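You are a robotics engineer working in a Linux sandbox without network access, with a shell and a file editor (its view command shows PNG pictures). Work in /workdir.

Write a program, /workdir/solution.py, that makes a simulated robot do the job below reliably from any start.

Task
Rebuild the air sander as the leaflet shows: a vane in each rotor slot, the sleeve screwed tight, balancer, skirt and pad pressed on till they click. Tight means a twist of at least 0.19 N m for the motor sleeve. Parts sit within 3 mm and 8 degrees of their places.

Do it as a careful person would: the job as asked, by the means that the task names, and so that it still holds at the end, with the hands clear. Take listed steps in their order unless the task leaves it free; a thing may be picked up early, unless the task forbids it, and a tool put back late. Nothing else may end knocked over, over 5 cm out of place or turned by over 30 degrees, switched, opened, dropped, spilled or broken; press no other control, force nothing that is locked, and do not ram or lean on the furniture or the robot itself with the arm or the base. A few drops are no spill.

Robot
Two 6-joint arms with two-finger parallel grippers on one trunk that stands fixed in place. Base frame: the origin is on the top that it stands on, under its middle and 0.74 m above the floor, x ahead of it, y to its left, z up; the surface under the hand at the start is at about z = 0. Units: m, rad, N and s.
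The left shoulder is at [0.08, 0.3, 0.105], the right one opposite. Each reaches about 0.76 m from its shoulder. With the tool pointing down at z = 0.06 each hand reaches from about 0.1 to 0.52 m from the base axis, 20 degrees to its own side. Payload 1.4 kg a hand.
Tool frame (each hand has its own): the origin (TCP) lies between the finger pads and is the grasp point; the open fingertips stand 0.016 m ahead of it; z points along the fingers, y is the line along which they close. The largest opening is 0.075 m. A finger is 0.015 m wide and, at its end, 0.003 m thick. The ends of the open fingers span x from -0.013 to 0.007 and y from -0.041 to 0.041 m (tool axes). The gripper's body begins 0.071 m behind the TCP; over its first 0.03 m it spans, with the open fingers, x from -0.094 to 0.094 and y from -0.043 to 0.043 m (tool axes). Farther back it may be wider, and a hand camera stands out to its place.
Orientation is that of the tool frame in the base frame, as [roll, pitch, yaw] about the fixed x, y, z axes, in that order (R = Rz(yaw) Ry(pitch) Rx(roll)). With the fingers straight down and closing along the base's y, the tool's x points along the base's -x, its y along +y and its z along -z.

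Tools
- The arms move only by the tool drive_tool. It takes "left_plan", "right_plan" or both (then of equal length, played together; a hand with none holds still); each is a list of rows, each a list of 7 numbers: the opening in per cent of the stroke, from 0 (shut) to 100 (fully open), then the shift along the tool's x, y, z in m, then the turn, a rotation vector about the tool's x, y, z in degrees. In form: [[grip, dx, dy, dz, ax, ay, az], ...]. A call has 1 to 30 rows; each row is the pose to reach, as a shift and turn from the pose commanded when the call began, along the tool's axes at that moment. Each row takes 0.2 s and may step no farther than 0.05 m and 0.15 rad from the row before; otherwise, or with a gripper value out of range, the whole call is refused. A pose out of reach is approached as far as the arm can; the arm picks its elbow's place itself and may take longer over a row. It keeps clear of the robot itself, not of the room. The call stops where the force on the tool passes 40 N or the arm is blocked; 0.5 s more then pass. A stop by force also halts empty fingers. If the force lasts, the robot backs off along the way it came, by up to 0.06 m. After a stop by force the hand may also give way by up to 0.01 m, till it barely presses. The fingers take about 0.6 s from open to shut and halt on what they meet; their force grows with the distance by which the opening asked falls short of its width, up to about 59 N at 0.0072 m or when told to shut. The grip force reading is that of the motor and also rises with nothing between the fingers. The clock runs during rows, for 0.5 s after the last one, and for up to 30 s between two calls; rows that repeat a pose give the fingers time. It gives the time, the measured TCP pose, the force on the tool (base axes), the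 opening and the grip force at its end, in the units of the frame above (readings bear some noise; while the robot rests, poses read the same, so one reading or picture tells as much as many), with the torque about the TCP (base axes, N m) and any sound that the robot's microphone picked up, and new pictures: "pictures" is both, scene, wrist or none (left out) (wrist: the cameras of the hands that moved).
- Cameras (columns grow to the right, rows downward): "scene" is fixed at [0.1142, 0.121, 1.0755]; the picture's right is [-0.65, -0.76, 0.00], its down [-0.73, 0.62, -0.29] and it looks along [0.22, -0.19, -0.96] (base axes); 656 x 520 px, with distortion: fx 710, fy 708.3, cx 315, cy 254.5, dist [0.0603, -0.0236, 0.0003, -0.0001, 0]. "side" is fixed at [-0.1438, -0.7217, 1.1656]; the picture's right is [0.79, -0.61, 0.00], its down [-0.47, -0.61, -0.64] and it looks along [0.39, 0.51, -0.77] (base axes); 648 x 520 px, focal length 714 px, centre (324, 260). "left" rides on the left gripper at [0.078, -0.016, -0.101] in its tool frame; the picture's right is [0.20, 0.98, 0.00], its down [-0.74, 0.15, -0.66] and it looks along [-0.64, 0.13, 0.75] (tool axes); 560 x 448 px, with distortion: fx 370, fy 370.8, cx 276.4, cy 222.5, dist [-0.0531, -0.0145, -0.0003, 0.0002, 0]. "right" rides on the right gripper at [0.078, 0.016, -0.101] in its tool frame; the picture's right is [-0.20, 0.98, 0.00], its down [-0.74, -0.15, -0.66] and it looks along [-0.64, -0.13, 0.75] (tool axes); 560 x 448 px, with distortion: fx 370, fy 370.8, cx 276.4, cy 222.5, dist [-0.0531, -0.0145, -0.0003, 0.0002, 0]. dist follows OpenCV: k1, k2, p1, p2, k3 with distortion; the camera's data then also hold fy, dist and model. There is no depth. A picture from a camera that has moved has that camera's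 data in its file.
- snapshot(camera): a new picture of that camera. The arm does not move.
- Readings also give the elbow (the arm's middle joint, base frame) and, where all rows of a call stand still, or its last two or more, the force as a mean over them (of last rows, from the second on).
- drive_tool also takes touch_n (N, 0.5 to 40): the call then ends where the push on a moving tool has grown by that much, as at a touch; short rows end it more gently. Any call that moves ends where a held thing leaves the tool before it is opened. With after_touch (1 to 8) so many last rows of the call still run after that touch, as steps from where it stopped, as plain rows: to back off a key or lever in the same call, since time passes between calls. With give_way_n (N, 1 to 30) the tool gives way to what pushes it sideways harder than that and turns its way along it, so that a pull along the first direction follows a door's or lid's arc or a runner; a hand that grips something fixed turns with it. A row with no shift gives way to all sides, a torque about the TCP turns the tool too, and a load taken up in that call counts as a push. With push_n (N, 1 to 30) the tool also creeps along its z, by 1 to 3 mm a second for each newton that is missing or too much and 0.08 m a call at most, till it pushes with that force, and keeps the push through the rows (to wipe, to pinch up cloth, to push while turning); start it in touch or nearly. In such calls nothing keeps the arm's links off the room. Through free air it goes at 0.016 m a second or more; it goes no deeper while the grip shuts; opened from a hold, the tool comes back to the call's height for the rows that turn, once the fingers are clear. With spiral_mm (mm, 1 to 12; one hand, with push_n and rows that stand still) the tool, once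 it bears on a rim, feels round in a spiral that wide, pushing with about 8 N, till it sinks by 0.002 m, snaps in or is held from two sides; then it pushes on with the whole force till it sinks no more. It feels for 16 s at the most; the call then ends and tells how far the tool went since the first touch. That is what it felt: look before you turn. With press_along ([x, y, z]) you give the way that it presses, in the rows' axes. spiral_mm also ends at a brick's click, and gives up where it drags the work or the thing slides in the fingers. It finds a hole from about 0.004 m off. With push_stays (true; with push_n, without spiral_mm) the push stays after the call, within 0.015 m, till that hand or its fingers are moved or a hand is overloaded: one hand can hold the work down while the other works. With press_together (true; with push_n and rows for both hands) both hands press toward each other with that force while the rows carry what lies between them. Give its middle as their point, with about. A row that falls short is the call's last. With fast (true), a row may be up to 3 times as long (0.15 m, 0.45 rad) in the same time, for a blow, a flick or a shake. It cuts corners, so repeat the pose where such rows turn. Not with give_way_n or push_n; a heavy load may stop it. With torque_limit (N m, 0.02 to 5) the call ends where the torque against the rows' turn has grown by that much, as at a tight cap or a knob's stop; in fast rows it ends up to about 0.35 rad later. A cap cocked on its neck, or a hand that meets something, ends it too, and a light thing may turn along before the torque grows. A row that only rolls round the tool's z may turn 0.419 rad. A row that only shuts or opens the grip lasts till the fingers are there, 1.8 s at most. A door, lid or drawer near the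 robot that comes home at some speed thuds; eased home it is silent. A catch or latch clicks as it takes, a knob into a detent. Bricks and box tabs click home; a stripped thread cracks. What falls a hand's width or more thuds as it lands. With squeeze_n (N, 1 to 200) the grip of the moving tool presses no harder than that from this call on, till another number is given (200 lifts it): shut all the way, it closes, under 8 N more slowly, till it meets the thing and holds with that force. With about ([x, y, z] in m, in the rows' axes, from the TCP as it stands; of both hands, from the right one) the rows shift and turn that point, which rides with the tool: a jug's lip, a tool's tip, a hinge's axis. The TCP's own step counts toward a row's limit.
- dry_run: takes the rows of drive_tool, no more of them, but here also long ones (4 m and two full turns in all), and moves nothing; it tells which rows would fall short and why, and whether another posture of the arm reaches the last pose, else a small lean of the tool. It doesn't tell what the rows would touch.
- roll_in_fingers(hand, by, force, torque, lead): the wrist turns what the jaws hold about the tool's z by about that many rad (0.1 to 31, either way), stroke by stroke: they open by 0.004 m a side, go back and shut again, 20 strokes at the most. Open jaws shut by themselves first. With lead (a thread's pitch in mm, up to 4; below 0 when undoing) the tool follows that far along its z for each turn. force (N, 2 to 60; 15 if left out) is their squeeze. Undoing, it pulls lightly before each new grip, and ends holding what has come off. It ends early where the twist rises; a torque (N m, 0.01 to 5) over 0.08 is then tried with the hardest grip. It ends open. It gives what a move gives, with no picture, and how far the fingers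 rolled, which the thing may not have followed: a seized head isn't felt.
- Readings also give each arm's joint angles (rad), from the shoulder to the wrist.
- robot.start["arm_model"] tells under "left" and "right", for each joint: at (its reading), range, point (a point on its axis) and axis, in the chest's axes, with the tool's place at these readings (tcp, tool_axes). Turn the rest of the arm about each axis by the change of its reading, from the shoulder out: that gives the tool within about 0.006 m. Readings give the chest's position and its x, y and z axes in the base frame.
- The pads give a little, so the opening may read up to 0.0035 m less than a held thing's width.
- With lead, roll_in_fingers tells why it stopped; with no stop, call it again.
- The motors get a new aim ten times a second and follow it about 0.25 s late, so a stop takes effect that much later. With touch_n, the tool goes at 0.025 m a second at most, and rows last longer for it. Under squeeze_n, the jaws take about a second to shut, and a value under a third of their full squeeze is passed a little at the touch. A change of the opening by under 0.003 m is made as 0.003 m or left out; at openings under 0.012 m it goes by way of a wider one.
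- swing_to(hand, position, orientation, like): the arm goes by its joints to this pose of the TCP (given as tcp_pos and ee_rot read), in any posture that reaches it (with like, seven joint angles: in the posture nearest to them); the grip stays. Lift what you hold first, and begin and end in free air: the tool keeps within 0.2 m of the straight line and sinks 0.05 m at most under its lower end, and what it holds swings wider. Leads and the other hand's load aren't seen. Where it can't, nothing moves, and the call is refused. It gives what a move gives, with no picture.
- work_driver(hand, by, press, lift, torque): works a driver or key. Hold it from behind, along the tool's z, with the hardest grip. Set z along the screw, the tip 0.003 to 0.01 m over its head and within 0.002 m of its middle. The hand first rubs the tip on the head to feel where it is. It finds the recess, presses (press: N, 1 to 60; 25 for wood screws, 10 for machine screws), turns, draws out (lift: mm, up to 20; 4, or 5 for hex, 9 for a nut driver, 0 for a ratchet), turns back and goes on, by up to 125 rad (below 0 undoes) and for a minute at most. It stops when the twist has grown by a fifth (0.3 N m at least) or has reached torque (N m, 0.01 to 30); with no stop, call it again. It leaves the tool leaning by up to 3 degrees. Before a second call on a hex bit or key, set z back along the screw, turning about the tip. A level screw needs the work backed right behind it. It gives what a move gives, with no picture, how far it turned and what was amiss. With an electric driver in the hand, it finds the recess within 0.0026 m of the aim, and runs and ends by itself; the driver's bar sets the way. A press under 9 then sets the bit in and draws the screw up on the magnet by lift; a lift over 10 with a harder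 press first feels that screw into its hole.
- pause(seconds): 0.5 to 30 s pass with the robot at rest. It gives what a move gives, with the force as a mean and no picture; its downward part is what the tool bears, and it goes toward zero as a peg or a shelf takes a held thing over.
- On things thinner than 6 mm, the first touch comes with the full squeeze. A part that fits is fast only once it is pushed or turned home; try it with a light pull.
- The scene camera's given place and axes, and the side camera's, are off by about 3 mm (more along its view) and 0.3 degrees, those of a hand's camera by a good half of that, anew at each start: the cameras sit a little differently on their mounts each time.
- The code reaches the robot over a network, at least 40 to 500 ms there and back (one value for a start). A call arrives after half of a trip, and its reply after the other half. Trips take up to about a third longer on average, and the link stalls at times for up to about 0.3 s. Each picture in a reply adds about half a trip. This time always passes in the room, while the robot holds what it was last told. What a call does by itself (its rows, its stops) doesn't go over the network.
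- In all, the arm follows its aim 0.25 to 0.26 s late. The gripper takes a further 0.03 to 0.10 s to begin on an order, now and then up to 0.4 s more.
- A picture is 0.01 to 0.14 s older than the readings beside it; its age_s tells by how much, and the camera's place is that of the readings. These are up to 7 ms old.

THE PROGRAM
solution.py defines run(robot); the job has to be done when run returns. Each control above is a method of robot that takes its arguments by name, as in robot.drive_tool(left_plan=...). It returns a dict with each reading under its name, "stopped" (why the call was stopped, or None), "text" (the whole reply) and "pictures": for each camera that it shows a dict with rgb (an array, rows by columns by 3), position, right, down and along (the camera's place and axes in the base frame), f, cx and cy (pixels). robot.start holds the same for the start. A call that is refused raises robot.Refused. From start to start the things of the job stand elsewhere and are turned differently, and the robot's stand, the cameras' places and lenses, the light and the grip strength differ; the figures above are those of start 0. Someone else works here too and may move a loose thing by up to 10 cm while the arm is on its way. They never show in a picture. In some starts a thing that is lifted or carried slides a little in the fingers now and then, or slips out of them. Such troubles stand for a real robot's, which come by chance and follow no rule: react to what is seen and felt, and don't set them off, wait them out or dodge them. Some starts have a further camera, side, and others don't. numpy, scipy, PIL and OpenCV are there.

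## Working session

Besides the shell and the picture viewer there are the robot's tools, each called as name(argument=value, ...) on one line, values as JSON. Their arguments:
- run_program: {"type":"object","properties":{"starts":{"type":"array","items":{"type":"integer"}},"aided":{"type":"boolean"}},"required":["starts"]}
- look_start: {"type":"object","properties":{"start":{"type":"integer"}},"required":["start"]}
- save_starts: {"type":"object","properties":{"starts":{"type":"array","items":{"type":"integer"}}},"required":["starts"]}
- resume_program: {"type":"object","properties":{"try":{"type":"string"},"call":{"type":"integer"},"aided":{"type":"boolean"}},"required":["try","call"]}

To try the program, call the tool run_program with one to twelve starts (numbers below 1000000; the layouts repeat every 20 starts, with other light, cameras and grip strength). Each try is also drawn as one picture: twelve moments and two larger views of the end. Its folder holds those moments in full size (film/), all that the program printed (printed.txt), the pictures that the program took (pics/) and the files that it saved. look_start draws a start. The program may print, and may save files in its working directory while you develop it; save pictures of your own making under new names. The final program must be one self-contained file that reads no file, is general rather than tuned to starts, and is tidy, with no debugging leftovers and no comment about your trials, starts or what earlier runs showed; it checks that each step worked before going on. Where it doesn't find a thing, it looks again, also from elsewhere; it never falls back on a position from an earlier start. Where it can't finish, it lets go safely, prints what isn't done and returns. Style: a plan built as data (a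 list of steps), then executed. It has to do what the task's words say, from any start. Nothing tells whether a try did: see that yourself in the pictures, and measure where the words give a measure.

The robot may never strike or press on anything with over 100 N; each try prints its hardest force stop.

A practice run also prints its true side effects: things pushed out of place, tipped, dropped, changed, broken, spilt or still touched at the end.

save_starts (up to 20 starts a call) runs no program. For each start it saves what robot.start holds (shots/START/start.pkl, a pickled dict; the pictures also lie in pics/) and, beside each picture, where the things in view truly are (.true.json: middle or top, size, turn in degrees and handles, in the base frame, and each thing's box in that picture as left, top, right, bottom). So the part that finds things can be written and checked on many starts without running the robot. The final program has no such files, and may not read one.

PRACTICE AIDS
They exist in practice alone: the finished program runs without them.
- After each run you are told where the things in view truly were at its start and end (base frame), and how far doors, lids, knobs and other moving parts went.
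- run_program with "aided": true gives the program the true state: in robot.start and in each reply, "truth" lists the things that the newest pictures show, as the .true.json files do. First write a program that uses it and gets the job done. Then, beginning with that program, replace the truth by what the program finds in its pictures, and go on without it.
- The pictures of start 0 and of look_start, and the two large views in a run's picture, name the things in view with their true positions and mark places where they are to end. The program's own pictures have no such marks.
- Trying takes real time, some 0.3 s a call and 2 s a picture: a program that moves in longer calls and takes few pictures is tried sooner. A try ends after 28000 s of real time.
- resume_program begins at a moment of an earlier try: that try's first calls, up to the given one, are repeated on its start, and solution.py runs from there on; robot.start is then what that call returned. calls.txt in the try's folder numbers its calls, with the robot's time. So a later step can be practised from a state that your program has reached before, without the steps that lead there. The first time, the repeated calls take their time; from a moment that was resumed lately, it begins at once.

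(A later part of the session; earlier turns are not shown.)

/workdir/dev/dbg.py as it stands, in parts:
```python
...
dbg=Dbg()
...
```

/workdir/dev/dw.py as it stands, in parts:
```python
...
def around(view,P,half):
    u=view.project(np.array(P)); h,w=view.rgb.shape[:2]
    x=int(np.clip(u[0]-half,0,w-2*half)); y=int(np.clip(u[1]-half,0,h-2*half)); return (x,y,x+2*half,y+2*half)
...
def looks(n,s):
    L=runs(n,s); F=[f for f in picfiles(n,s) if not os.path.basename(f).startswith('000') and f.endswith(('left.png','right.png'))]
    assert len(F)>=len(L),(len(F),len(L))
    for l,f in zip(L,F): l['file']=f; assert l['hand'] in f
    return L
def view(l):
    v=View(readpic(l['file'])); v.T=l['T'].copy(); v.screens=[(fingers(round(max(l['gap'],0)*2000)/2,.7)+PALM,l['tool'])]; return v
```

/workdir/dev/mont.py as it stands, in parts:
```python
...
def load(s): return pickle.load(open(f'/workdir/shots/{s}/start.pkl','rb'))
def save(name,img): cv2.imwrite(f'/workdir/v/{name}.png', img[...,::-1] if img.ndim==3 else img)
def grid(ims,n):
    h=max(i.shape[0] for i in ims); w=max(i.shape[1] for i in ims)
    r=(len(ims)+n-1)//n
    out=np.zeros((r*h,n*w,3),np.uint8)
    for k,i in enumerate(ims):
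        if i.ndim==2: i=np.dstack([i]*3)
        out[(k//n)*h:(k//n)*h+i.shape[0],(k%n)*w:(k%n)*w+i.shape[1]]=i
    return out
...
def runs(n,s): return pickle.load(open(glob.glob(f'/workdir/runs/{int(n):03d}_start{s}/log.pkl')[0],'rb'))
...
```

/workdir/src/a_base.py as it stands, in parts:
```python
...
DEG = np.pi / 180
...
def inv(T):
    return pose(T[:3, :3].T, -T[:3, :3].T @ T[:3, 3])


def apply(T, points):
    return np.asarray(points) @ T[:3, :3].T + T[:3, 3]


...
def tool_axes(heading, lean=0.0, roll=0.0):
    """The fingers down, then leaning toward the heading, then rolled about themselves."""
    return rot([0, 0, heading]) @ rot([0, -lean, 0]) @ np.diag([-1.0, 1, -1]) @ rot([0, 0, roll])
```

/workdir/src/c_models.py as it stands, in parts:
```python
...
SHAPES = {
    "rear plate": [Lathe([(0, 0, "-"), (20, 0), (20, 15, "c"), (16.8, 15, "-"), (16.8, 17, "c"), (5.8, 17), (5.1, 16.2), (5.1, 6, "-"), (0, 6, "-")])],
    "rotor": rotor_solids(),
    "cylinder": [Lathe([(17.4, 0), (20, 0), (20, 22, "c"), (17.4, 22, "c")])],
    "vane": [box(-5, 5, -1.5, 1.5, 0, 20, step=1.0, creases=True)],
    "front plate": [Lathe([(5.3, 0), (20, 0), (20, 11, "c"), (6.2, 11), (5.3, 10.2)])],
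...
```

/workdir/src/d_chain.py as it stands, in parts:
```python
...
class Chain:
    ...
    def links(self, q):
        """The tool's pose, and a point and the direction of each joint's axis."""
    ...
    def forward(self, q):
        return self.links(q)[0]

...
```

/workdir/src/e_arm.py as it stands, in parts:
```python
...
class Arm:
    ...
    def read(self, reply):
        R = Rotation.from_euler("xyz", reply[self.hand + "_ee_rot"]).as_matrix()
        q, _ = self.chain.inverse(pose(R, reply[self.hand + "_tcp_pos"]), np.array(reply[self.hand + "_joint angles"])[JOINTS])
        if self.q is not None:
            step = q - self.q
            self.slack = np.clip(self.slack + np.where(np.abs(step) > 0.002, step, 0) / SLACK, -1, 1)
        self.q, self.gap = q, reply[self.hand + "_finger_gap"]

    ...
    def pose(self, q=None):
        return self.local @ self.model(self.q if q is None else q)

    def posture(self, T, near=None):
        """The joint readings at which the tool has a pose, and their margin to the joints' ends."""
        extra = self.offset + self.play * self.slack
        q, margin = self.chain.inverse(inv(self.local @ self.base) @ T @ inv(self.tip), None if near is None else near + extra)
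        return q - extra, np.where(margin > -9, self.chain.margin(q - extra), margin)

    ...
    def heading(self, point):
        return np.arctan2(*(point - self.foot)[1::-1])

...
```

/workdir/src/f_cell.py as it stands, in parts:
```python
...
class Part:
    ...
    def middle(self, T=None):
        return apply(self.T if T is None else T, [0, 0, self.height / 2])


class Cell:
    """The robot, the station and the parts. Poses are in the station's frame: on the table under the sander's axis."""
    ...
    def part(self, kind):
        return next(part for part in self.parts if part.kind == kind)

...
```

```bash
cd /workdir; cat src/f_cell.py dev/dbg.py dev/x6.py dev/dw.py dev/mont.py dev/mk
```

```text
# ---------------------------------------------------------------- the cell: looking and getting about

class Part:
    """A part of the sander and what is known of it."""

    def __init__(self, kind):
        self.kind, self.solids = kind, SHAPES[kind]
        self.height = max(s.cloud[:, 2].max() for s in self.solids)
        self.T, self.seated = None, False

    def middle(self, T=None):
        return apply(self.T if T is None else T, [0, 0, self.height / 2])


class Cell:
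    """The robot, the station and the parts. Poses are in the station's frame: on the table under the sander's axis."""

    def __init__(self, robot):
        self.robot = robot
        self.arms = [Arm(self, hand) for hand in HANDS]
        self.parts = [Part(kind) for kind in SHAPES for _ in range(SLOTS if kind == "vane" else 1)]
        self.sounds = []
        for arm in self.arms:
            arm.read(robot.start)

    def call(self, name, **arguments):
        try:
            reply = getattr(self.robot, name)(**arguments)
        except self.robot.Refused as refusal:
            raise Failed(f"{name} was refused: {refusal}") from None
        dbg.called(self, name, arguments, reply)  #D
        if "time" in reply:
            for arm in self.arms:
                arm.read(reply)
        return reply

    def other(self, arm):
        return self.arms[arm is self.arms[0]]

    def part(self, kind):
        return next(part for part in self.parts if part.kind == kind)

    def things(self, *leave_out):
        """The parts that rest somewhere, as bodies."""
        held = [arm.load for arm in self.arms]
        return [(p.solids, p.T) for p in self.parts if p.T is not None and p not in held and p not in leave_out]

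    def carried(self, *leave_out):
        return [(arm.load.solids, arm.pose() @ arm.hold) for arm in self.arms if arm.load and arm.load not in leave_out]

    def obstacles(self, *leave_out):
        return [(STATION + ROOM, np.eye(4))] + self.things(*leave_out)

    def find_mount(self, arm, picture):
        """Corrects the camera's place on the hand from the fingers in its picture."""
        view = View(picture)
        view.T, view.screens = MOUNT[arm.hand], [(PALM, np.eye(4))]
        fit = locate([view], fingers(round(arm.gap / MM, 1)), np.eye(4), spread_of(1.7 * MM, 0.003), view.eye)
        arm.mount = inv(fit.T) @ MOUNT[arm.hand]

    def look(self, arm):
        """A picture from the hand, with the camera's pose taken from the station in it."""
        view = View(self.call("snapshot", camera=arm.hand)["pictures"][arm.hand])
        hands = self.other(arm).bodies(grown=2.0)
        for _ in range(3):
            view.T, prior, _ = arm.camera()
            own = [(fingers(round(max(arm.gap, 0) / MM * 2) / 2, 0.7) + PALM, view.T @ inv(arm.mount))]
            view.screens = own + hands
            fit = locate([view], STATION, np.eye(4), prior, view.eye, self.things() + self.carried(), tries=2)
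            rough = np.trace(prior[3:, 3:]) > 0.02 ** 2
            if fit.quality < 0.42 or fit.count < (150 if rough else 40):
                arm.local = np.eye(4)
                break
            arm.learn(inv(fit.T) @ view.T, fit.cov + (prior * 0.02 if rough else 0))
            if not rough:
                break
        view.T = arm.pose() @ arm.mount
        view.screens = [(own[0][0], arm.pose())] + hands
        view.arm, view.quality = arm, fit.quality
        dbg.looked(self, view, fit, prior)  #D
        return view

    def room_for(self, arm, q, bodies, enough):
        """How far the hand and its load stay from the bodies at a posture."""
        (solids, T), = arm.bodies(q)
        room = clearance(solids, T, bodies, enough)
        return clearance(arm.load.solids, T @ arm.hold, bodies, room) if arm.load else room

    def apart(self, arm, q, other_q=None):
        """How much room is left between the arms beyond what the robot keeps by itself."""
        other = self.other(arm)
        limbs = np.linalg.norm(arm.limbs(q)[:, None] - other.limbs(other_q), axis=2).min() - 0.12
        return min(limbs, clearance(*arm.bodies(q)[0], other.bodies(other_q), 0.05) - 0.02)

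    def raised(self, arm, q, height):
        q = q.copy()
        for _ in range(4):
            q[1:3] += np.linalg.lstsq(arm.jacobian(arm.pose(q)[:3, 3], q)[:3, 1:3], UP * height / 4, rcond=None)[0]
        return np.clip(q, *(arm.chain.range + [0.04, -0.04]).T)

    def way(self, arm, goal, alone=False):
        """Postures that lead to the goal clear of everything, or None."""
        bodies = self.obstacles()
        ends = [arm.q, goal]
        rooms = [min(self.room_for(arm, q, bodies, 0.015), 0.015) - 0.001 for q in ends]
        places, tops = [arm.pose(q)[:3, 3] for q in ends], [arm.pose(q)[2, 3] for q in ends]
        gaps = min([0] + [self.apart(arm, q) - 0.002 for q in ends[:1]])
        for level in (None, 0.0, 0.03, 0.06, 0.1, 0.14):
            via = [] if level is None else [self.raised(arm, q, min(tops) + 0.03 + level - z) if z < min(tops) + 0.03 + level else q for q, z in zip(ends, tops)]
            corners, path = [arm.q] + via + [goal], []
            for a, b in zip(corners, corners[1:]):
                size = max(np.linalg.norm(arm.pose(a)[:3, 3] - arm.pose(b)[:3, 3]) / 0.011, np.abs(b - a).max() / 0.04)
                path += list(np.linspace(a, b, int(size) + 2)[1:]) if size > 0 else []
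            for q in path:
                place = arm.pose(q)[:3, 3]
                wanted = min(0.014, *[room + 0.15 * np.linalg.norm(place - p) for room, p in zip(rooms, places)])
                if self.room_for(arm, q, bodies, wanted) < wanted or not alone and self.apart(arm, q) < gaps:
                    break
            else:
                return path[1:-1:3] + path[-3:-2] + [goal] if False else path[:-2][::-3][::-1] + path[-1:]
        return None

    def travel(self, arm, goal):
        """Takes the arm to a posture. The other arm makes way if it has to."""
        path = self.way(arm, goal)
        if path is None and self.way(arm, goal, alone=True) is not None:
            other = self.other(arm)
            path = self.way(other, self.parking(other))
            if path is not None:
                other.follow(path, wait=0)
                path = self.way(arm, goal)
        if path is None:
            raise Failed(f"no free way for the {arm.hand} arm")
        arm.follow(path)

    def parking(self, arm):
        way = arm.heading(np.zeros(3)) * 0 + arm.side * 0.15
        return arm.posture(pose(tool_axes(way, 0.45), arm.foot * [1, 1, 0] + [0.27, arm.side * 0.02, 0.2]))[0]


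import pickle, time, os
class Dbg:
    def __init__(s): s.n=0; s.truth={}; s.t0=time.time(); s.log=[]; s.pic=0; s.sim=0; s.last=None; s.f=None
    def say(s,*a):
        if s.f is None: s.f=open('log.txt','w')
        print(f'[{s.n} {s.sim:.0f}s]',*[np.round(x,2) if isinstance(x,(np.ndarray,float)) else x for x in a],file=s.f,flush=True)
    def called(s,cell,name,k,r):
        s.n+=1; s.sim=r.get('time',s.sim); s.last=r
        if 'truth' in r and name=='snapshot':
            s.truth={}
            for t in r['truth']: s.truth.setdefault(t['name'],[]).append(t)
        extra=[l for l in r['text'].split('\n') if not l.startswith(('time','left','right','chest'))] if name!='snapshot' else []
        if extra or r.get('stopped'): s.say('  !',name,r.get('stopped'),extra)
    def looked(s,cell,view,fit,prior):
        a=view.arm; view.n=s.n
        s.say(f'  look {a.hand} q={fit.quality:.2f} n={fit.count} d=',twist_to(fit.T,np.eye(4),np.zeros(3)+[0,0,.08])*1e3)
        s.log.append(dict(n=s.n,hand=a.hand,T=view.T,tool=a.pose(),gap=a.gap,q=a.q,quality=fit.quality,truth=s.truth,other=(cell.other(a).pose(),cell.other(a).gap),
            parts=[(p.kind,p.T,p.seated) for p in cell.parts],load=[(b.load.kind,b.pose()@b.hold) for b in cell.arms if b.load]))
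    def show(s,view,things,tag,centre=None,half=.045,size=330):
        centre=things[0][1][:3,3] if centre is None else centre
        u=view.project(centre); r=int(np.clip(half*370/np.linalg.norm(centre-view.eye),20,220)); h,w=view.rgb.shape[:2]
        x0=int(np.clip(u[0]-r,0,w-2*r)); y0=int(np.clip(u[1]-r,0,h-2*r)); f=size/(2*r)
        im=cv2.resize(view.rgb[y0:y0+2*r,x0:x0+2*r],(size,size),interpolation=cv2.INTER_CUBIC)
        for i,(so,T) in enumerate(things):
            p,uv,n=view.outline(so,T,[t for j,t in enumerate(things) if j!=i])
            for u in uv:
                c=((u-[x0,y0]+.5)*f-.5)*16
                cv2.circle(im,(int(c[0]),int(c[1])),13,[(0,255,0),(255,0,255),(0,255,255),(255,255,0)][min(i,3)],-1,cv2.LINE_AA,4)
        im=im[::-1,::-1,::-1].copy(); cv2.putText(im,f'{view.n} {view.arm.hand[0]} {tag}',(3,14),0,.45,(255,255,255),1,cv2.LINE_AA)
        s.pic+=1; cv2.imwrite(f'o_{view.n:04d}_{s.pic:03d}.jpg',im,[1,92])
    def dump(s): pickle.dump(s.log,open('log.pkl','wb'))
dbg=Dbg()
np.set_printoptions(precision=2,suppress=True,linewidth=200)
TRUE={'rear plate':'rear end plate','rotor':'rotor','cylinder':'motor cylinder','vane':'vane','front plate':'front end plate','sleeve':'motor sleeve','balancer':'balancer','skirt':'dust skirt','pad':'sanding pad'}
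def begin(cell):
    R=cell.robot; tr={}
    for t in R.start['truth']: tr.setdefault(t['name'],[]).append(t)
    c=tr['sander work board'][0]['centre']; S=shift(c[0]-.005,c[1]+.005); dbg.S=S
    for arm in cell.arms:
        arm.base=inv(S); cell.find_mount(arm,R.start['pictures'][arm.hand])
        arm.swing(cell.parking(arm))
    for arm in cell.arms:
        h=arm.heading(np.zeros(3))
        for dh,lean,back,z in ((0,20,.05,.17),(.6,15,.03,.15),(-.6,30,.08,.14),(0,5,.1,.12)):
            a=h+dh*arm.side
            cell.travel(arm,arm.posture(pose(tool_axes(a,lean*DEG),[-back*np.cos(a),-back*np.sin(a),z]))[0]); cell.look(arm)
        cell.travel(arm,cell.parking(arm))
    cell.call('snapshot',camera='scene')
    for k,v in dbg.truth.items(): tr[k]=v if len(v)>=len(tr.get(k,[])) else tr[k]
    for p in cell.parts:
        if tr.get(TRUE[p.kind]):
            t=tr[TRUE[p.kind]].pop(); p.T=inv(S)@pose(rot([0,0,t['yaw']*DEG]),t['centre'])@shift(z=-p.height/2); p.tilt=t['tilt']
def run(robot):
    try: go(Cell(robot))
    finally: dbg.dump()
def go(cell):
    begin(cell)
    # touch the base plate's top with shut fingers
    for arm in cell.arms:
      h=arm.heading(np.zeros(3)); P=np.array([-.045,.045 if arm.side>0 else -.065,.0252])
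      for lean in (0,30):
        arm.set_opening(0)
        Rm=tool_axes(arm.heading(P)*0,lean*DEG); T=pose(Rm,P+UP*.008-Rm@[.0084,0,.0112])
        cell.travel(arm,arm.posture(shift(z=.04)@T)[0]); arm.slide(T); v=cell.look(arm)
        arm.settle(T,T[:3,3],spread_of(.001,.02)); q0=arm.q.copy(); T0=arm.pose()
        for d in range(2,22,2):
            q=arm.posture(shift(z=-d*MM)@T0,q0)[0]; arm.send([q+np.where(q>q0,*arm.lag)]*2)
            dbg.say(arm.hand,lean,d,'corners',(apply(arm.pose(),[[.0084,0,.0112],[-.0044,0,.0112]])-P).ravel()*1e3,'lag',(arm.aim-arm.q)*1e3,dbg.last[arm.hand+'_ft_force'])
        cell.look(arm); dbg.say('seen',(apply(arm.pose(),[[.0084,0,.0112],[-.0044,0,.0112]])-P).ravel()*1e3)
        q0=arm.q.copy(); C=apply(arm.pose(),[.0084,0,.0112]); J=arm.jacobian(C); dbg.say('J',J[2]*1e3)
        for F in (5,10,15,20,25,20,10,5):
            arm.send([q0+arm.lag.mean(0)-J[2]*F/STIFFNESS]*4)
            dbg.say(F,'corner',(apply(arm.pose(),[.0084,0,.0112])-P)*1e3,'dq',(arm.q-q0)*1e3,dbg.last[arm.hand+'_ft_force'],dbg.last[arm.hand+'_torque'])
            if F==25: cell.look(arm); dbg.say('seen',(apply(arm.pose(),[.0084,0,.0112])-P)*1e3)
        arm.slide(shift(z=.04)@arm.pose())
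      arm.set_opening(STROKE); cell.travel(arm,cell.parking(arm))
    for p in cell.parts:
        if p.T is None or p.kind=='vane' and p is not cell.part('vane'): continue
        c=p.middle(); arm=min(cell.arms,key=lambda a:np.linalg.norm(a.foot-c))
        for dh,lean,back,z in ((0,0,0,.03),(.9,20,0.01,.03),(-.9,20,0.01,.03),(0,40,.02,.035)):
            a=arm.heading(c)+dh; q,m=arm.posture(pose(tool_axes(a,lean*DEG),c+[-back*np.cos(a),-back*np.sin(a),z+p.height/2]))
            if m<.03 or cell.room_for(arm,q,cell.obstacles(),.008)<.008: continue
            try: cell.travel(arm,q)
            except Failed as e: dbg.say(e); continue
            v=cell.look(arm); dbg.log[-1]['tag']=p.kind
            f=locate([v],p.solids,p.T,spread_of(.002,[.02+p.tilt*DEG*.7]*2+[.03]),c,cell.things(p)); dbg.say(p.kind,f.quality,twist_to(f.T,p.T,c)*1e3); dbg.show(v,[(p.solids,f.T)],p.kind,c,.035)
    print('real',time.time()-dbg.t0)
import sys,time,pickle
for f in ('a_base','b_vis','c_models','d_chain'): exec(open(f'/workdir/src/{f}.py').read())
from mont import *
np.set_printoptions(precision=3,suppress=True,linewidth=190)
def rpy(a): return Rotation.from_euler('xyz',a).as_matrix()
def meas(r,h): return pose(rpy(r[h+'_ee_rot']),r[h+'_tcp_pos'])
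def draw(view,things,f=2,crop=None,flipit=True,others=()):
    x0,y0,x1,y1=crop if crop is not None else (0,0,view.rgb.shape[1],view.rgb.shape[0])
    im=cv2.resize(view.rgb[y0:y1,x0:x1],None,fx=f,fy=f,interpolation=cv2.INTER_CUBIC)
    for i,(s,T) in enumerate(things):
        p,uv,n=view.outline(s,T,[t for j,t in enumerate(things) if j!=i]+list(others))
        for u in uv:
            c=((u-[x0,y0]+.5)*f-.5)*16
            cv2.circle(im,(int(c[0]),int(c[1])),int(16*min(1.3,.6*f)),[(0,255,0),(255,0,255),(0,255,255),(255,255,0)][i%4],-1,cv2.LINE_AA,4)
    return im[::-1,::-1].copy() if flipit else im
def around(view,P,half):
    u=view.project(np.array(P)); h,w=view.rgb.shape[:2]
    x=int(np.clip(u[0]-half,0,w-2*half)); y=int(np.clip(u[1]-half,0,h-2*half)); return (x,y,x+2*half,y+2*half)
def fitmount(d,h):
    v=View(d['pictures'][h]); v.T=MOUNT[h].copy(); v.screens=[(PALM,np.eye(4))]
    F=locate([v],fingers(round(d[h+'_finger_gap']*1000,1)),np.eye(4),spread_of(.0017,.003),v.eye.copy())
    return inv(F.T)@MOUNT[h]
def origin(rec):
    for n,k,r in rec:
        for t in (r or {}).get('truth',[]):
            if t['name']=='sander work board': return shift(t['centre'][0]-.005,t['centre'][1]+.005,0)
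import json
def picfiles(n,s):
    return sorted(glob.glob(f'/workdir/runs/{n:03d}_start{s}/pics/*.png'),key=lambda f:int(os.path.basename(f).split('_')[0]))
def readpic(f):
    d=json.load(open(f[:-4]+'.json')); d['rgb']=cv2.imread(f)[...,::-1].copy(); return d
def looks(n,s):
    L=runs(n,s); F=[f for f in picfiles(n,s) if not os.path.basename(f).startswith('000') and f.endswith(('left.png','right.png'))]
    assert len(F)>=len(L),(len(F),len(L))
    for l,f in zip(L,F): l['file']=f; assert l['hand'] in f
    return L
def view(l):
    v=View(readpic(l['file'])); v.T=l['T'].copy(); v.screens=[(fingers(round(max(l['gap'],0)*2000)/2,.7)+PALM,l['tool'])]; return v
import pickle, numpy as np, cv2, sys
def load(s): return pickle.load(open(f'/workdir/shots/{s}/start.pkl','rb'))
def save(name,img): cv2.imwrite(f'/workdir/v/{name}.png', img[...,::-1] if img.ndim==3 else img)
def grid(ims,n):
    h=max(i.shape[0] for i in ims); w=max(i.shape[1] for i in ims)
    r=(len(ims)+n-1)//n
    out=np.zeros((r*h,n*w,3),np.uint8)
    for k,i in enumerate(ims):
        if i.ndim==2: i=np.dstack([i]*3)
        out[(k//n)*h:(k//n)*h+i.shape[0],(k%n)*w:(k%n)*w+i.shape[1]]=i
    return out
import glob,os
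def run(n): return pickle.load(open(glob.glob(f'/workdir/runs/{int(n):03d}_*/**/log.pkl',recursive=True)[0],'rb'))
def pics(rec): return [(i,c,p) for i,(n,k,r) in enumerate(rec) if r and 'pictures' in r for c,p in r['pictures'].items()]
def up(im,f=2): return cv2.resize(im,None,fx=f,fy=f,interpolation=cv2.INTER_CUBIC)
def runs(n,s): return pickle.load(open(glob.glob(f'/workdir/runs/{int(n):03d}_start{s}/log.pkl')[0],'rb'))
def flip(p): return p['rgb'][::-1,::-1].copy()
def plot(series,w=500,h=260,title='',dots=True):
    im=np.full((h,w,3),255,np.uint8); X=np.concatenate([s[0] for s in series]); Y=np.concatenate([s[1] for s in series])
    x0,x1,y0,y1=X.min(),X.max()+1e-9,Y.min(),Y.max()+1e-9
    for (x,y),c in zip(series,[(200,0,0),(0,0,200),(0,150,0),(200,120,0),(150,0,150),(0,150,150)]*5):
        p=np.c_[(np.array(x)-x0)/(x1-x0)*(w-20)+10,h-10-(np.array(y)-y0)/(y1-y0)*(h-35)].astype(np.int32)
        cv2.polylines(im,[p],False,c,1,cv2.LINE_AA)
        if dots:
            for a in p: cv2.circle(im,tuple(map(int,a)),2,c,-1)
    cv2.putText(im,f'{title} x {x0:.3g}..{x1:.3g} y {y0:.3g}..{y1:.3g}',(5,15),0,.45,(0,0,0),1,cv2.LINE_AA); cv2.rectangle(im,(0,0),(w-1,h-1),(0,0,0))
    return im
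#!/bin/bash
cd /workdir; cat src/[a-z]_*.py dev/dbg.py dev/$1 > solution.py; python3 -m py_compile solution.py
```

```bash
cd /workdir; ls runs; ls runs/008*3 | head -30; cat runs/008_start3/log.txt | tail -40; sed -n 135,155p runs/008_start3/calls.txt | cut -c1-400
```

```text
002_start9
003_start0
004_start0
005_start0
005_start12
005_start3
005_start9
006_start0
006_start3
006_start32
006_start9
007_start3
007_start9
008_start0
008_start3
008_start9
calls.txt
film
film.png
log.pkl
log.txt
o_0140_001.jpg
o_0142_002.jpg
o_0144_003.jpg
o_0146_004.jpg
o_0148_005.jpg
o_0150_006.jpg
o_0152_007.jpg
o_0154_008.jpg
o_0156_009.jpg
o_0158_010.jpg
o_0160_011.jpg
o_0162_012.jpg
o_0164_013.jpg
o_0166_014.jpg
o_0168_015.jpg
o_0170_016.jpg
pics
printed.txt
solution.py
[148 185s] rotor 0.17 [-0.2  -0.06  0.38 12.07 -2.81 -0.43]
[148 185s] no free way for the left arm
[148 185s] no free way for the left arm
[148 185s] no free way for the left arm
[148 185s] no free way for the left arm
[148 185s] no free way for the left arm
[148 185s] no free way for the left arm
[148 185s] no free way for the left arm
[148 185s] no free way for the left arm
[148 185s] no free way for the left arm
[148 185s] no free way for the left arm
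[148 185s] no free way for the right arm
[148 185s] no free way for the right arm
[148 185s] no free way for the right arm
[148 185s] no free way for the right arm
[150 188s]   look right q=0.69 n=36 d= [-1.75  0.61  0.27  1.42  5.1   2.7 ]
[150 188s] sleeve 0.52 [-1.23  0.11 -1.08 -4.02  5.25  0.01]
[152 191s]   look right q=0.63 n=185 d= [-0.88 -1.19  1.01  2.66  2.42  1.92]
[152 191s] sleeve 0.64 [ 0.46  1.7  -0.91 -2.43 -3.16  0.  ]
[152 191s] no free way for the right arm
[152 191s] no free way for the right arm
[154 196s]   look right q=0.42 n=2 d= [-1.36  0.08 -0.08  2.98  4.3   0.51]
[154 196s] balancer 0.4 [-2.54 -0.69 -3.83 -4.62  8.4   5.75]
[156 199s]   look right q=0.66 n=6 d= [-0.89  0.29 -0.82  1.1   3.68  0.41]
[156 199s] balancer 0.39 [ -1.29  -0.18  -3.03 -13.48  -6.37 -13.95]
[158 204s]   look right q=0.00 n=0 d= [0. 0. 0. 0. 0. 0.]
[158 204s] balancer 0.38 [-3.81 -0.88 -3.55 14.31  8.59 45.81]
[160 207s]   look right q=0.83 n=16 d= [-0.47  1.89 -0.15  5.52  3.9  -1.26]
[160 207s] balancer 0.32 [ -1.37  -1.93  -3.38 -14.11   3.56  42.3 ]
[162 210s]   look right q=0.77 n=15 d= [-0.81  0.34  0.16  2.81  2.39 -0.46]
[162 210s] skirt 0.61 [-0.7   0.89 -0.83 -2.3  -8.05  0.02]
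[164 213s]   look right q=0.81 n=16 d= [-0.48  0.12 -0.32  0.78  2.11 -0.7 ]
[164 213s] skirt 0.67 [-0.94  0.66 -0.22 -1.4  -0.1   0.  ]
[166 216s]   look right q=0.80 n=19 d= [-1.63  0.2  -0.51  2.08  5.53  1.39]
[166 216s] pad 0.78 [-2.39  1.35 -0.58 -0.24 -9.97  0.  ]
[168 219s]   look right q=0.74 n=67 d= [-0.43  0.42 -1.86 -1.9   1.36  0.65]
[168 219s] pad 0.71 [ -0.73   0.64   0.2   15.23 -14.06  -0.  ]
[168 219s] no free way for the right arm
[170 222s]   look right q=0.68 n=24 d= [-0.43  0.63 -0.81  0.58  1.57 -0.13]
[170 222s] pad 0.65 [ -0.47   1.01  -1.48   2.43 -20.8   -0.  ]
135 162.9 s drive_tool
136 164.6 s drive_tool
137 165.6 s drive_tool
138 168.4 s drive_tool
139 170.9 s drive_tool
140 171.0 s snapshot
141 173.9 s drive_tool
142 174.0 s snapshot
143 178.6 s drive_tool
144 178.6 s snapshot
145 180.4 s drive_tool
146 180.4 s snapshot
147 185.0 s drive_tool
148 185.0 s snapshot
149 188.3 s drive_tool
150 188.3 s snapshot
151 191.3 s drive_tool
152 191.3 s snapshot
153 196.3 s drive_tool
154 196.3 s snapshot
155 199.2 s drive_tool
```

View /workdir/start0/pics/000_side.png

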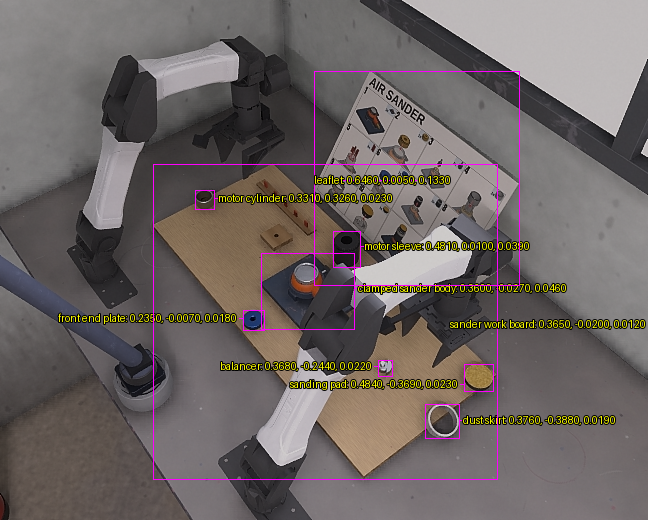

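View /workdir/start0/pics/000_scene.png

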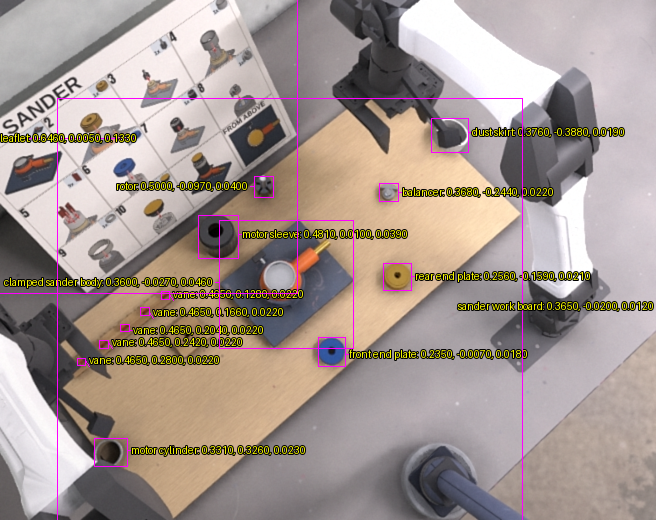

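```bash
cd /workdir; sed -n '/^\[138/,/^\[150/p' runs/008_start3/log.txt | head -20; cat > dev/t.py <<'E'
exec(open('/workdir/dev/dw.py').read())
for f in ('e_arm','f_cell'): exec(open(f'/workdir/src/{f}.py').read())
exec(open('/workdir/dev/dbg.py').read())
L=runs(8,3)
for l in L:
    if 138<=l['n']<=150: print(l['n'],l['hand'],l['q'],l['tool'][:3,3],l.get('tag'))
class R: start=load(3)
cell=Cell(R); l=[x for x in L if x['n']==146][0]
a=cell.arms[0]; a.q=l['q']; a.base=l['tool']@inv(a.chain.forward(a.q)); print(a.base)
print(a.chain.range.T)
for p,(k,T,s) in zip(cell.parts,l['parts']): p.T=T
c=cell.part('rotor').middle(); print(c)
for dh,lean,back,z in ((0,0,0,.03),(.9,20,0.01,.03),(-.9,20,0.01,.03),(0,40,.02,.035)):
    h=a.heading(c)+dh; print(a.posture(pose(tool_axes(h,lean*DEG),c+[-back*np.cos(h),-back*np.sin(h),z+.028])))
E
cd dev; python3 t.py
```

```text
140 left [ 0.58 -0.03  2.12  1.04  1.61  0.03] [-0.07  0.2   0.06] rear plate
142 left [ 0.68 -0.35  2.34  0.92  1.9   1.  ] [-0.08  0.2   0.06] rear plate
144 left [ 0.48 -0.32  2.34  0.92  1.33 -0.93] [-0.07  0.21  0.06] rear plate
146 left [ 0.52 -0.59  2.49  0.79  1.46 -0.48] [-0.08  0.22  0.06] rear plate
148 left [1.06 0.73 1.13 1.41 1.96 0.71] [-0.03  0.01  0.06] rotor
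150 right [ 0.29  0.58  1.16  1.38  1.55 -0.03] [ 0.11 -0.17  0.1 ] sleeve
[[ 1.    0.04  0.02 -0.32]
 [-0.04  1.    0.02  0.02]
 [-0.02 -0.02  1.    0.01]
 [ 0.    0.    0.    1.  ]]
[[-2.58 -1.54  0.03 -1.54  0.03 -2.06]
 [ 3.02  2.06  3.05  1.54  3.11  2.06]]
[0.1  0.02 0.04]
(array([0.68, 1.17, 0.14, 1.83, 1.6 , 0.01]), array(-9.))
(array([0.73, 0.68, 1.01, 1.25, 1.88, 0.92]), array(0.28))
(array([ 0.64,  0.67,  1.01,  1.25,  1.32, -0.91]), array(0.29))
(array([ 0.68,  0.22,  1.77,  0.45,  1.6 , -0.01]), array(1.09))
```

View /workdir/runs/008_start3/film.png

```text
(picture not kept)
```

```bash
cd /workdir; grep -n -E '^\[(13[6-9]|14[0-8]) ' runs/008_start3/log.txt | head -20; grep -h '!' runs/00[678]*/log.txt | cut -c1-260 | sort -k3 | uniq -c -f2 | head -20; cat runs/008_start3/printed.txt | head; cat >> dev/t.py <<'E'
c=cell.part('rear plate').middle()
for dh,lean,back,z in ((0,0,0,.03),(.9,20,0.01,.03),(-.9,20,0.01,.03),(0,40,.02,.035)):
    h=a.heading(c)+dh; q,m=a.posture(pose(tool_axes(h,lean*DEG),c+[-back*np.cos(h),-back*np.sin(h),z+.0085])); print(q,m)
T,P,A=a.chain.links(a.q); print(T,P)
E
cd dev; python3 t.py | tail -16
```

```text
105:[140 171s]   look left q=0.64 n=104 d= [-0.8   0.58 -2.12  4.11  2.67 -0.75]
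106:[140 171s] rear plate 0.56 [ 0.39  0.33 -1.69  8.42 35.05  0.11]
107:[142 174s]   look left q=0.65 n=109 d= [ 0.4   0.42  0.52  1.43 -2.71 -0.6 ]
108:[142 174s] rear plate 0.61 [  0.22   0.7   -0.95 -14.68  19.59   0.01]
109:[144 179s]   look left q=0.62 n=179 d= [-0.7   0.68 -1.02  2.87  1.41 -0.28]
110:[144 179s] rear plate 0.5 [ 0.12 -1.22 -1.85  2.77  2.06 -0.01]
111:[146 180s]   look left q=0.60 n=278 d= [-0.93 -0.03 -0.56  3.41 -0.86 -2.12]
112:[146 180s] rear plate 0.56 [ 1.   -1.17 -1.85  8.27 -5.67  0.01]
113:[148 185s]   look left q=0.59 n=323 d= [ 0.79 -1.27 -1.36 -3.7  -0.24  5.54]
114:[148 185s] rotor 0.17 [-0.2  -0.06  0.38 12.07 -2.81 -0.43]
115:[148 185s] no free way for the left arm
116:[148 185s] no free way for the left arm
117:[148 185s] no free way for the left arm
118:[148 185s] no free way for the left arm
119:[148 185s] no free way for the left arm
120:[148 185s] no free way for the left arm
121:[148 185s] no free way for the left arm
122:[148 185s] no free way for the left arm
123:[148 185s] no free way for the left arm
124:[148 185s] no free way for the left arm
real 590.7821288108826
(array([0.73, 0.68, 1.01, 1.25, 1.88, 0.92]), array(0.28))
(array([ 0.64,  0.67,  1.01,  1.25,  1.32, -0.91]), array(0.29))
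(array([ 0.68,  0.22,  1.77,  0.45,  1.6 , -0.01]), array(1.09))
[ 0.56 -0.03  2.11  1.06  1.6   0.02] 0.4759255418411612
[ 0.67 -0.32  2.33  0.94  1.89  0.99] 0.594848555953331
[ 0.47 -0.33  2.34  0.93  1.31 -0.96] 0.6034185898790179
[ 0.58 -0.87  2.67  0.64  1.61  0.01] 0.3876590748699691
[[-0.44  0.84  0.32  0.23]
 [ 0.79  0.53 -0.31  0.21]
 [-0.43  0.12 -0.9   0.07]
 [ 0.    0.    0.    1.  ]] [[ 0.06  0.3   0.06]
 [ 0.08  0.29  0.1 ]
 [-0.05  0.36  0.32]
 [ 0.17  0.24  0.3 ]
 [ 0.23  0.2   0.25]
 [ 0.21  0.21  0.2 ]]
```

```bash
cd /workdir/dev; cat > t.py <<'E'
from mont import *
F=sorted(glob.glob('/workdir/runs/008_start0/o_*.jpg'))+sorted(glob.glob('/workdir/runs/008_start9/o_*.jpg'))
print(len(F))
ims=[cv2.resize(cv2.imread(f)[...,::-1],(230,230),interpolation=cv2.INTER_AREA) for f in F]
save('a',grid(ims[:30],6)); save('b',grid(ims[30:],6))
E
python3 t.py; ls ../v
```

```text
68
a.png
b.png
m0.png
m1.png
m2.png
z0.png
```

View /workdir/v/a.png

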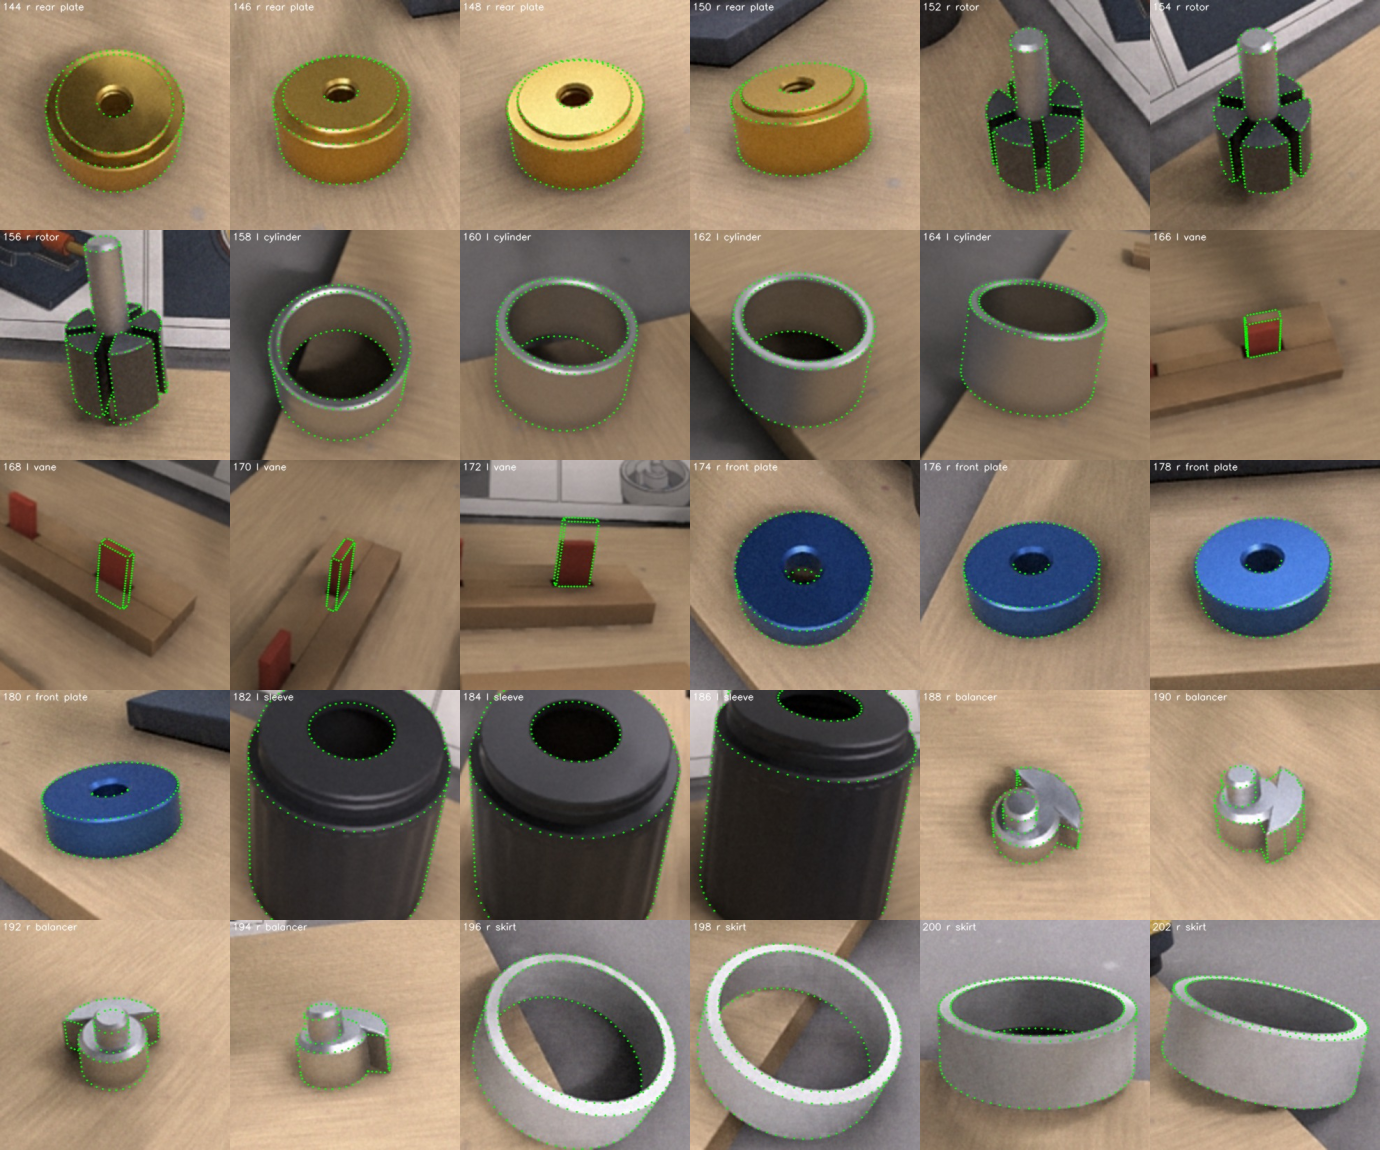

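```bash
cd /workdir/dev; cat > t.py <<'E'
exec(open('/workdir/dev/dw.py').read())
ims=[]
for s,kinds in ((0,('rotor','vane','balancer','sleeve','pad')),):
  for l in looks(8,s):
    if l.get('tag') in kinds:
        v=view(l); k=l['tag']; T=[p[1] for p in l['parts'] if p[0]==k][0]; h=max(x.cloud[:,2].max() for x in SHAPES[k])
        c=apply(T,[0,0,h/2]); half=int({'vane':.016,'balancer':.022,'rotor':.034,'sleeve':.046,'pad':.032}[k]*370/np.linalg.norm(c-v.eye))
        x0,y0,x1,y1=around(v,c,half); im=cv2.resize(v.rgb[y0:y1,x0:x1],(340,340),interpolation=cv2.INTER_CUBIC)[::-1,::-1]
        if k=='sleeve': im=(255*(im/255)**.55).astype(np.uint8)
        ims.append(im)
print(len(ims)); save('a',grid(ims[:16],4))
E
python3 t.py
```

```text
18
```

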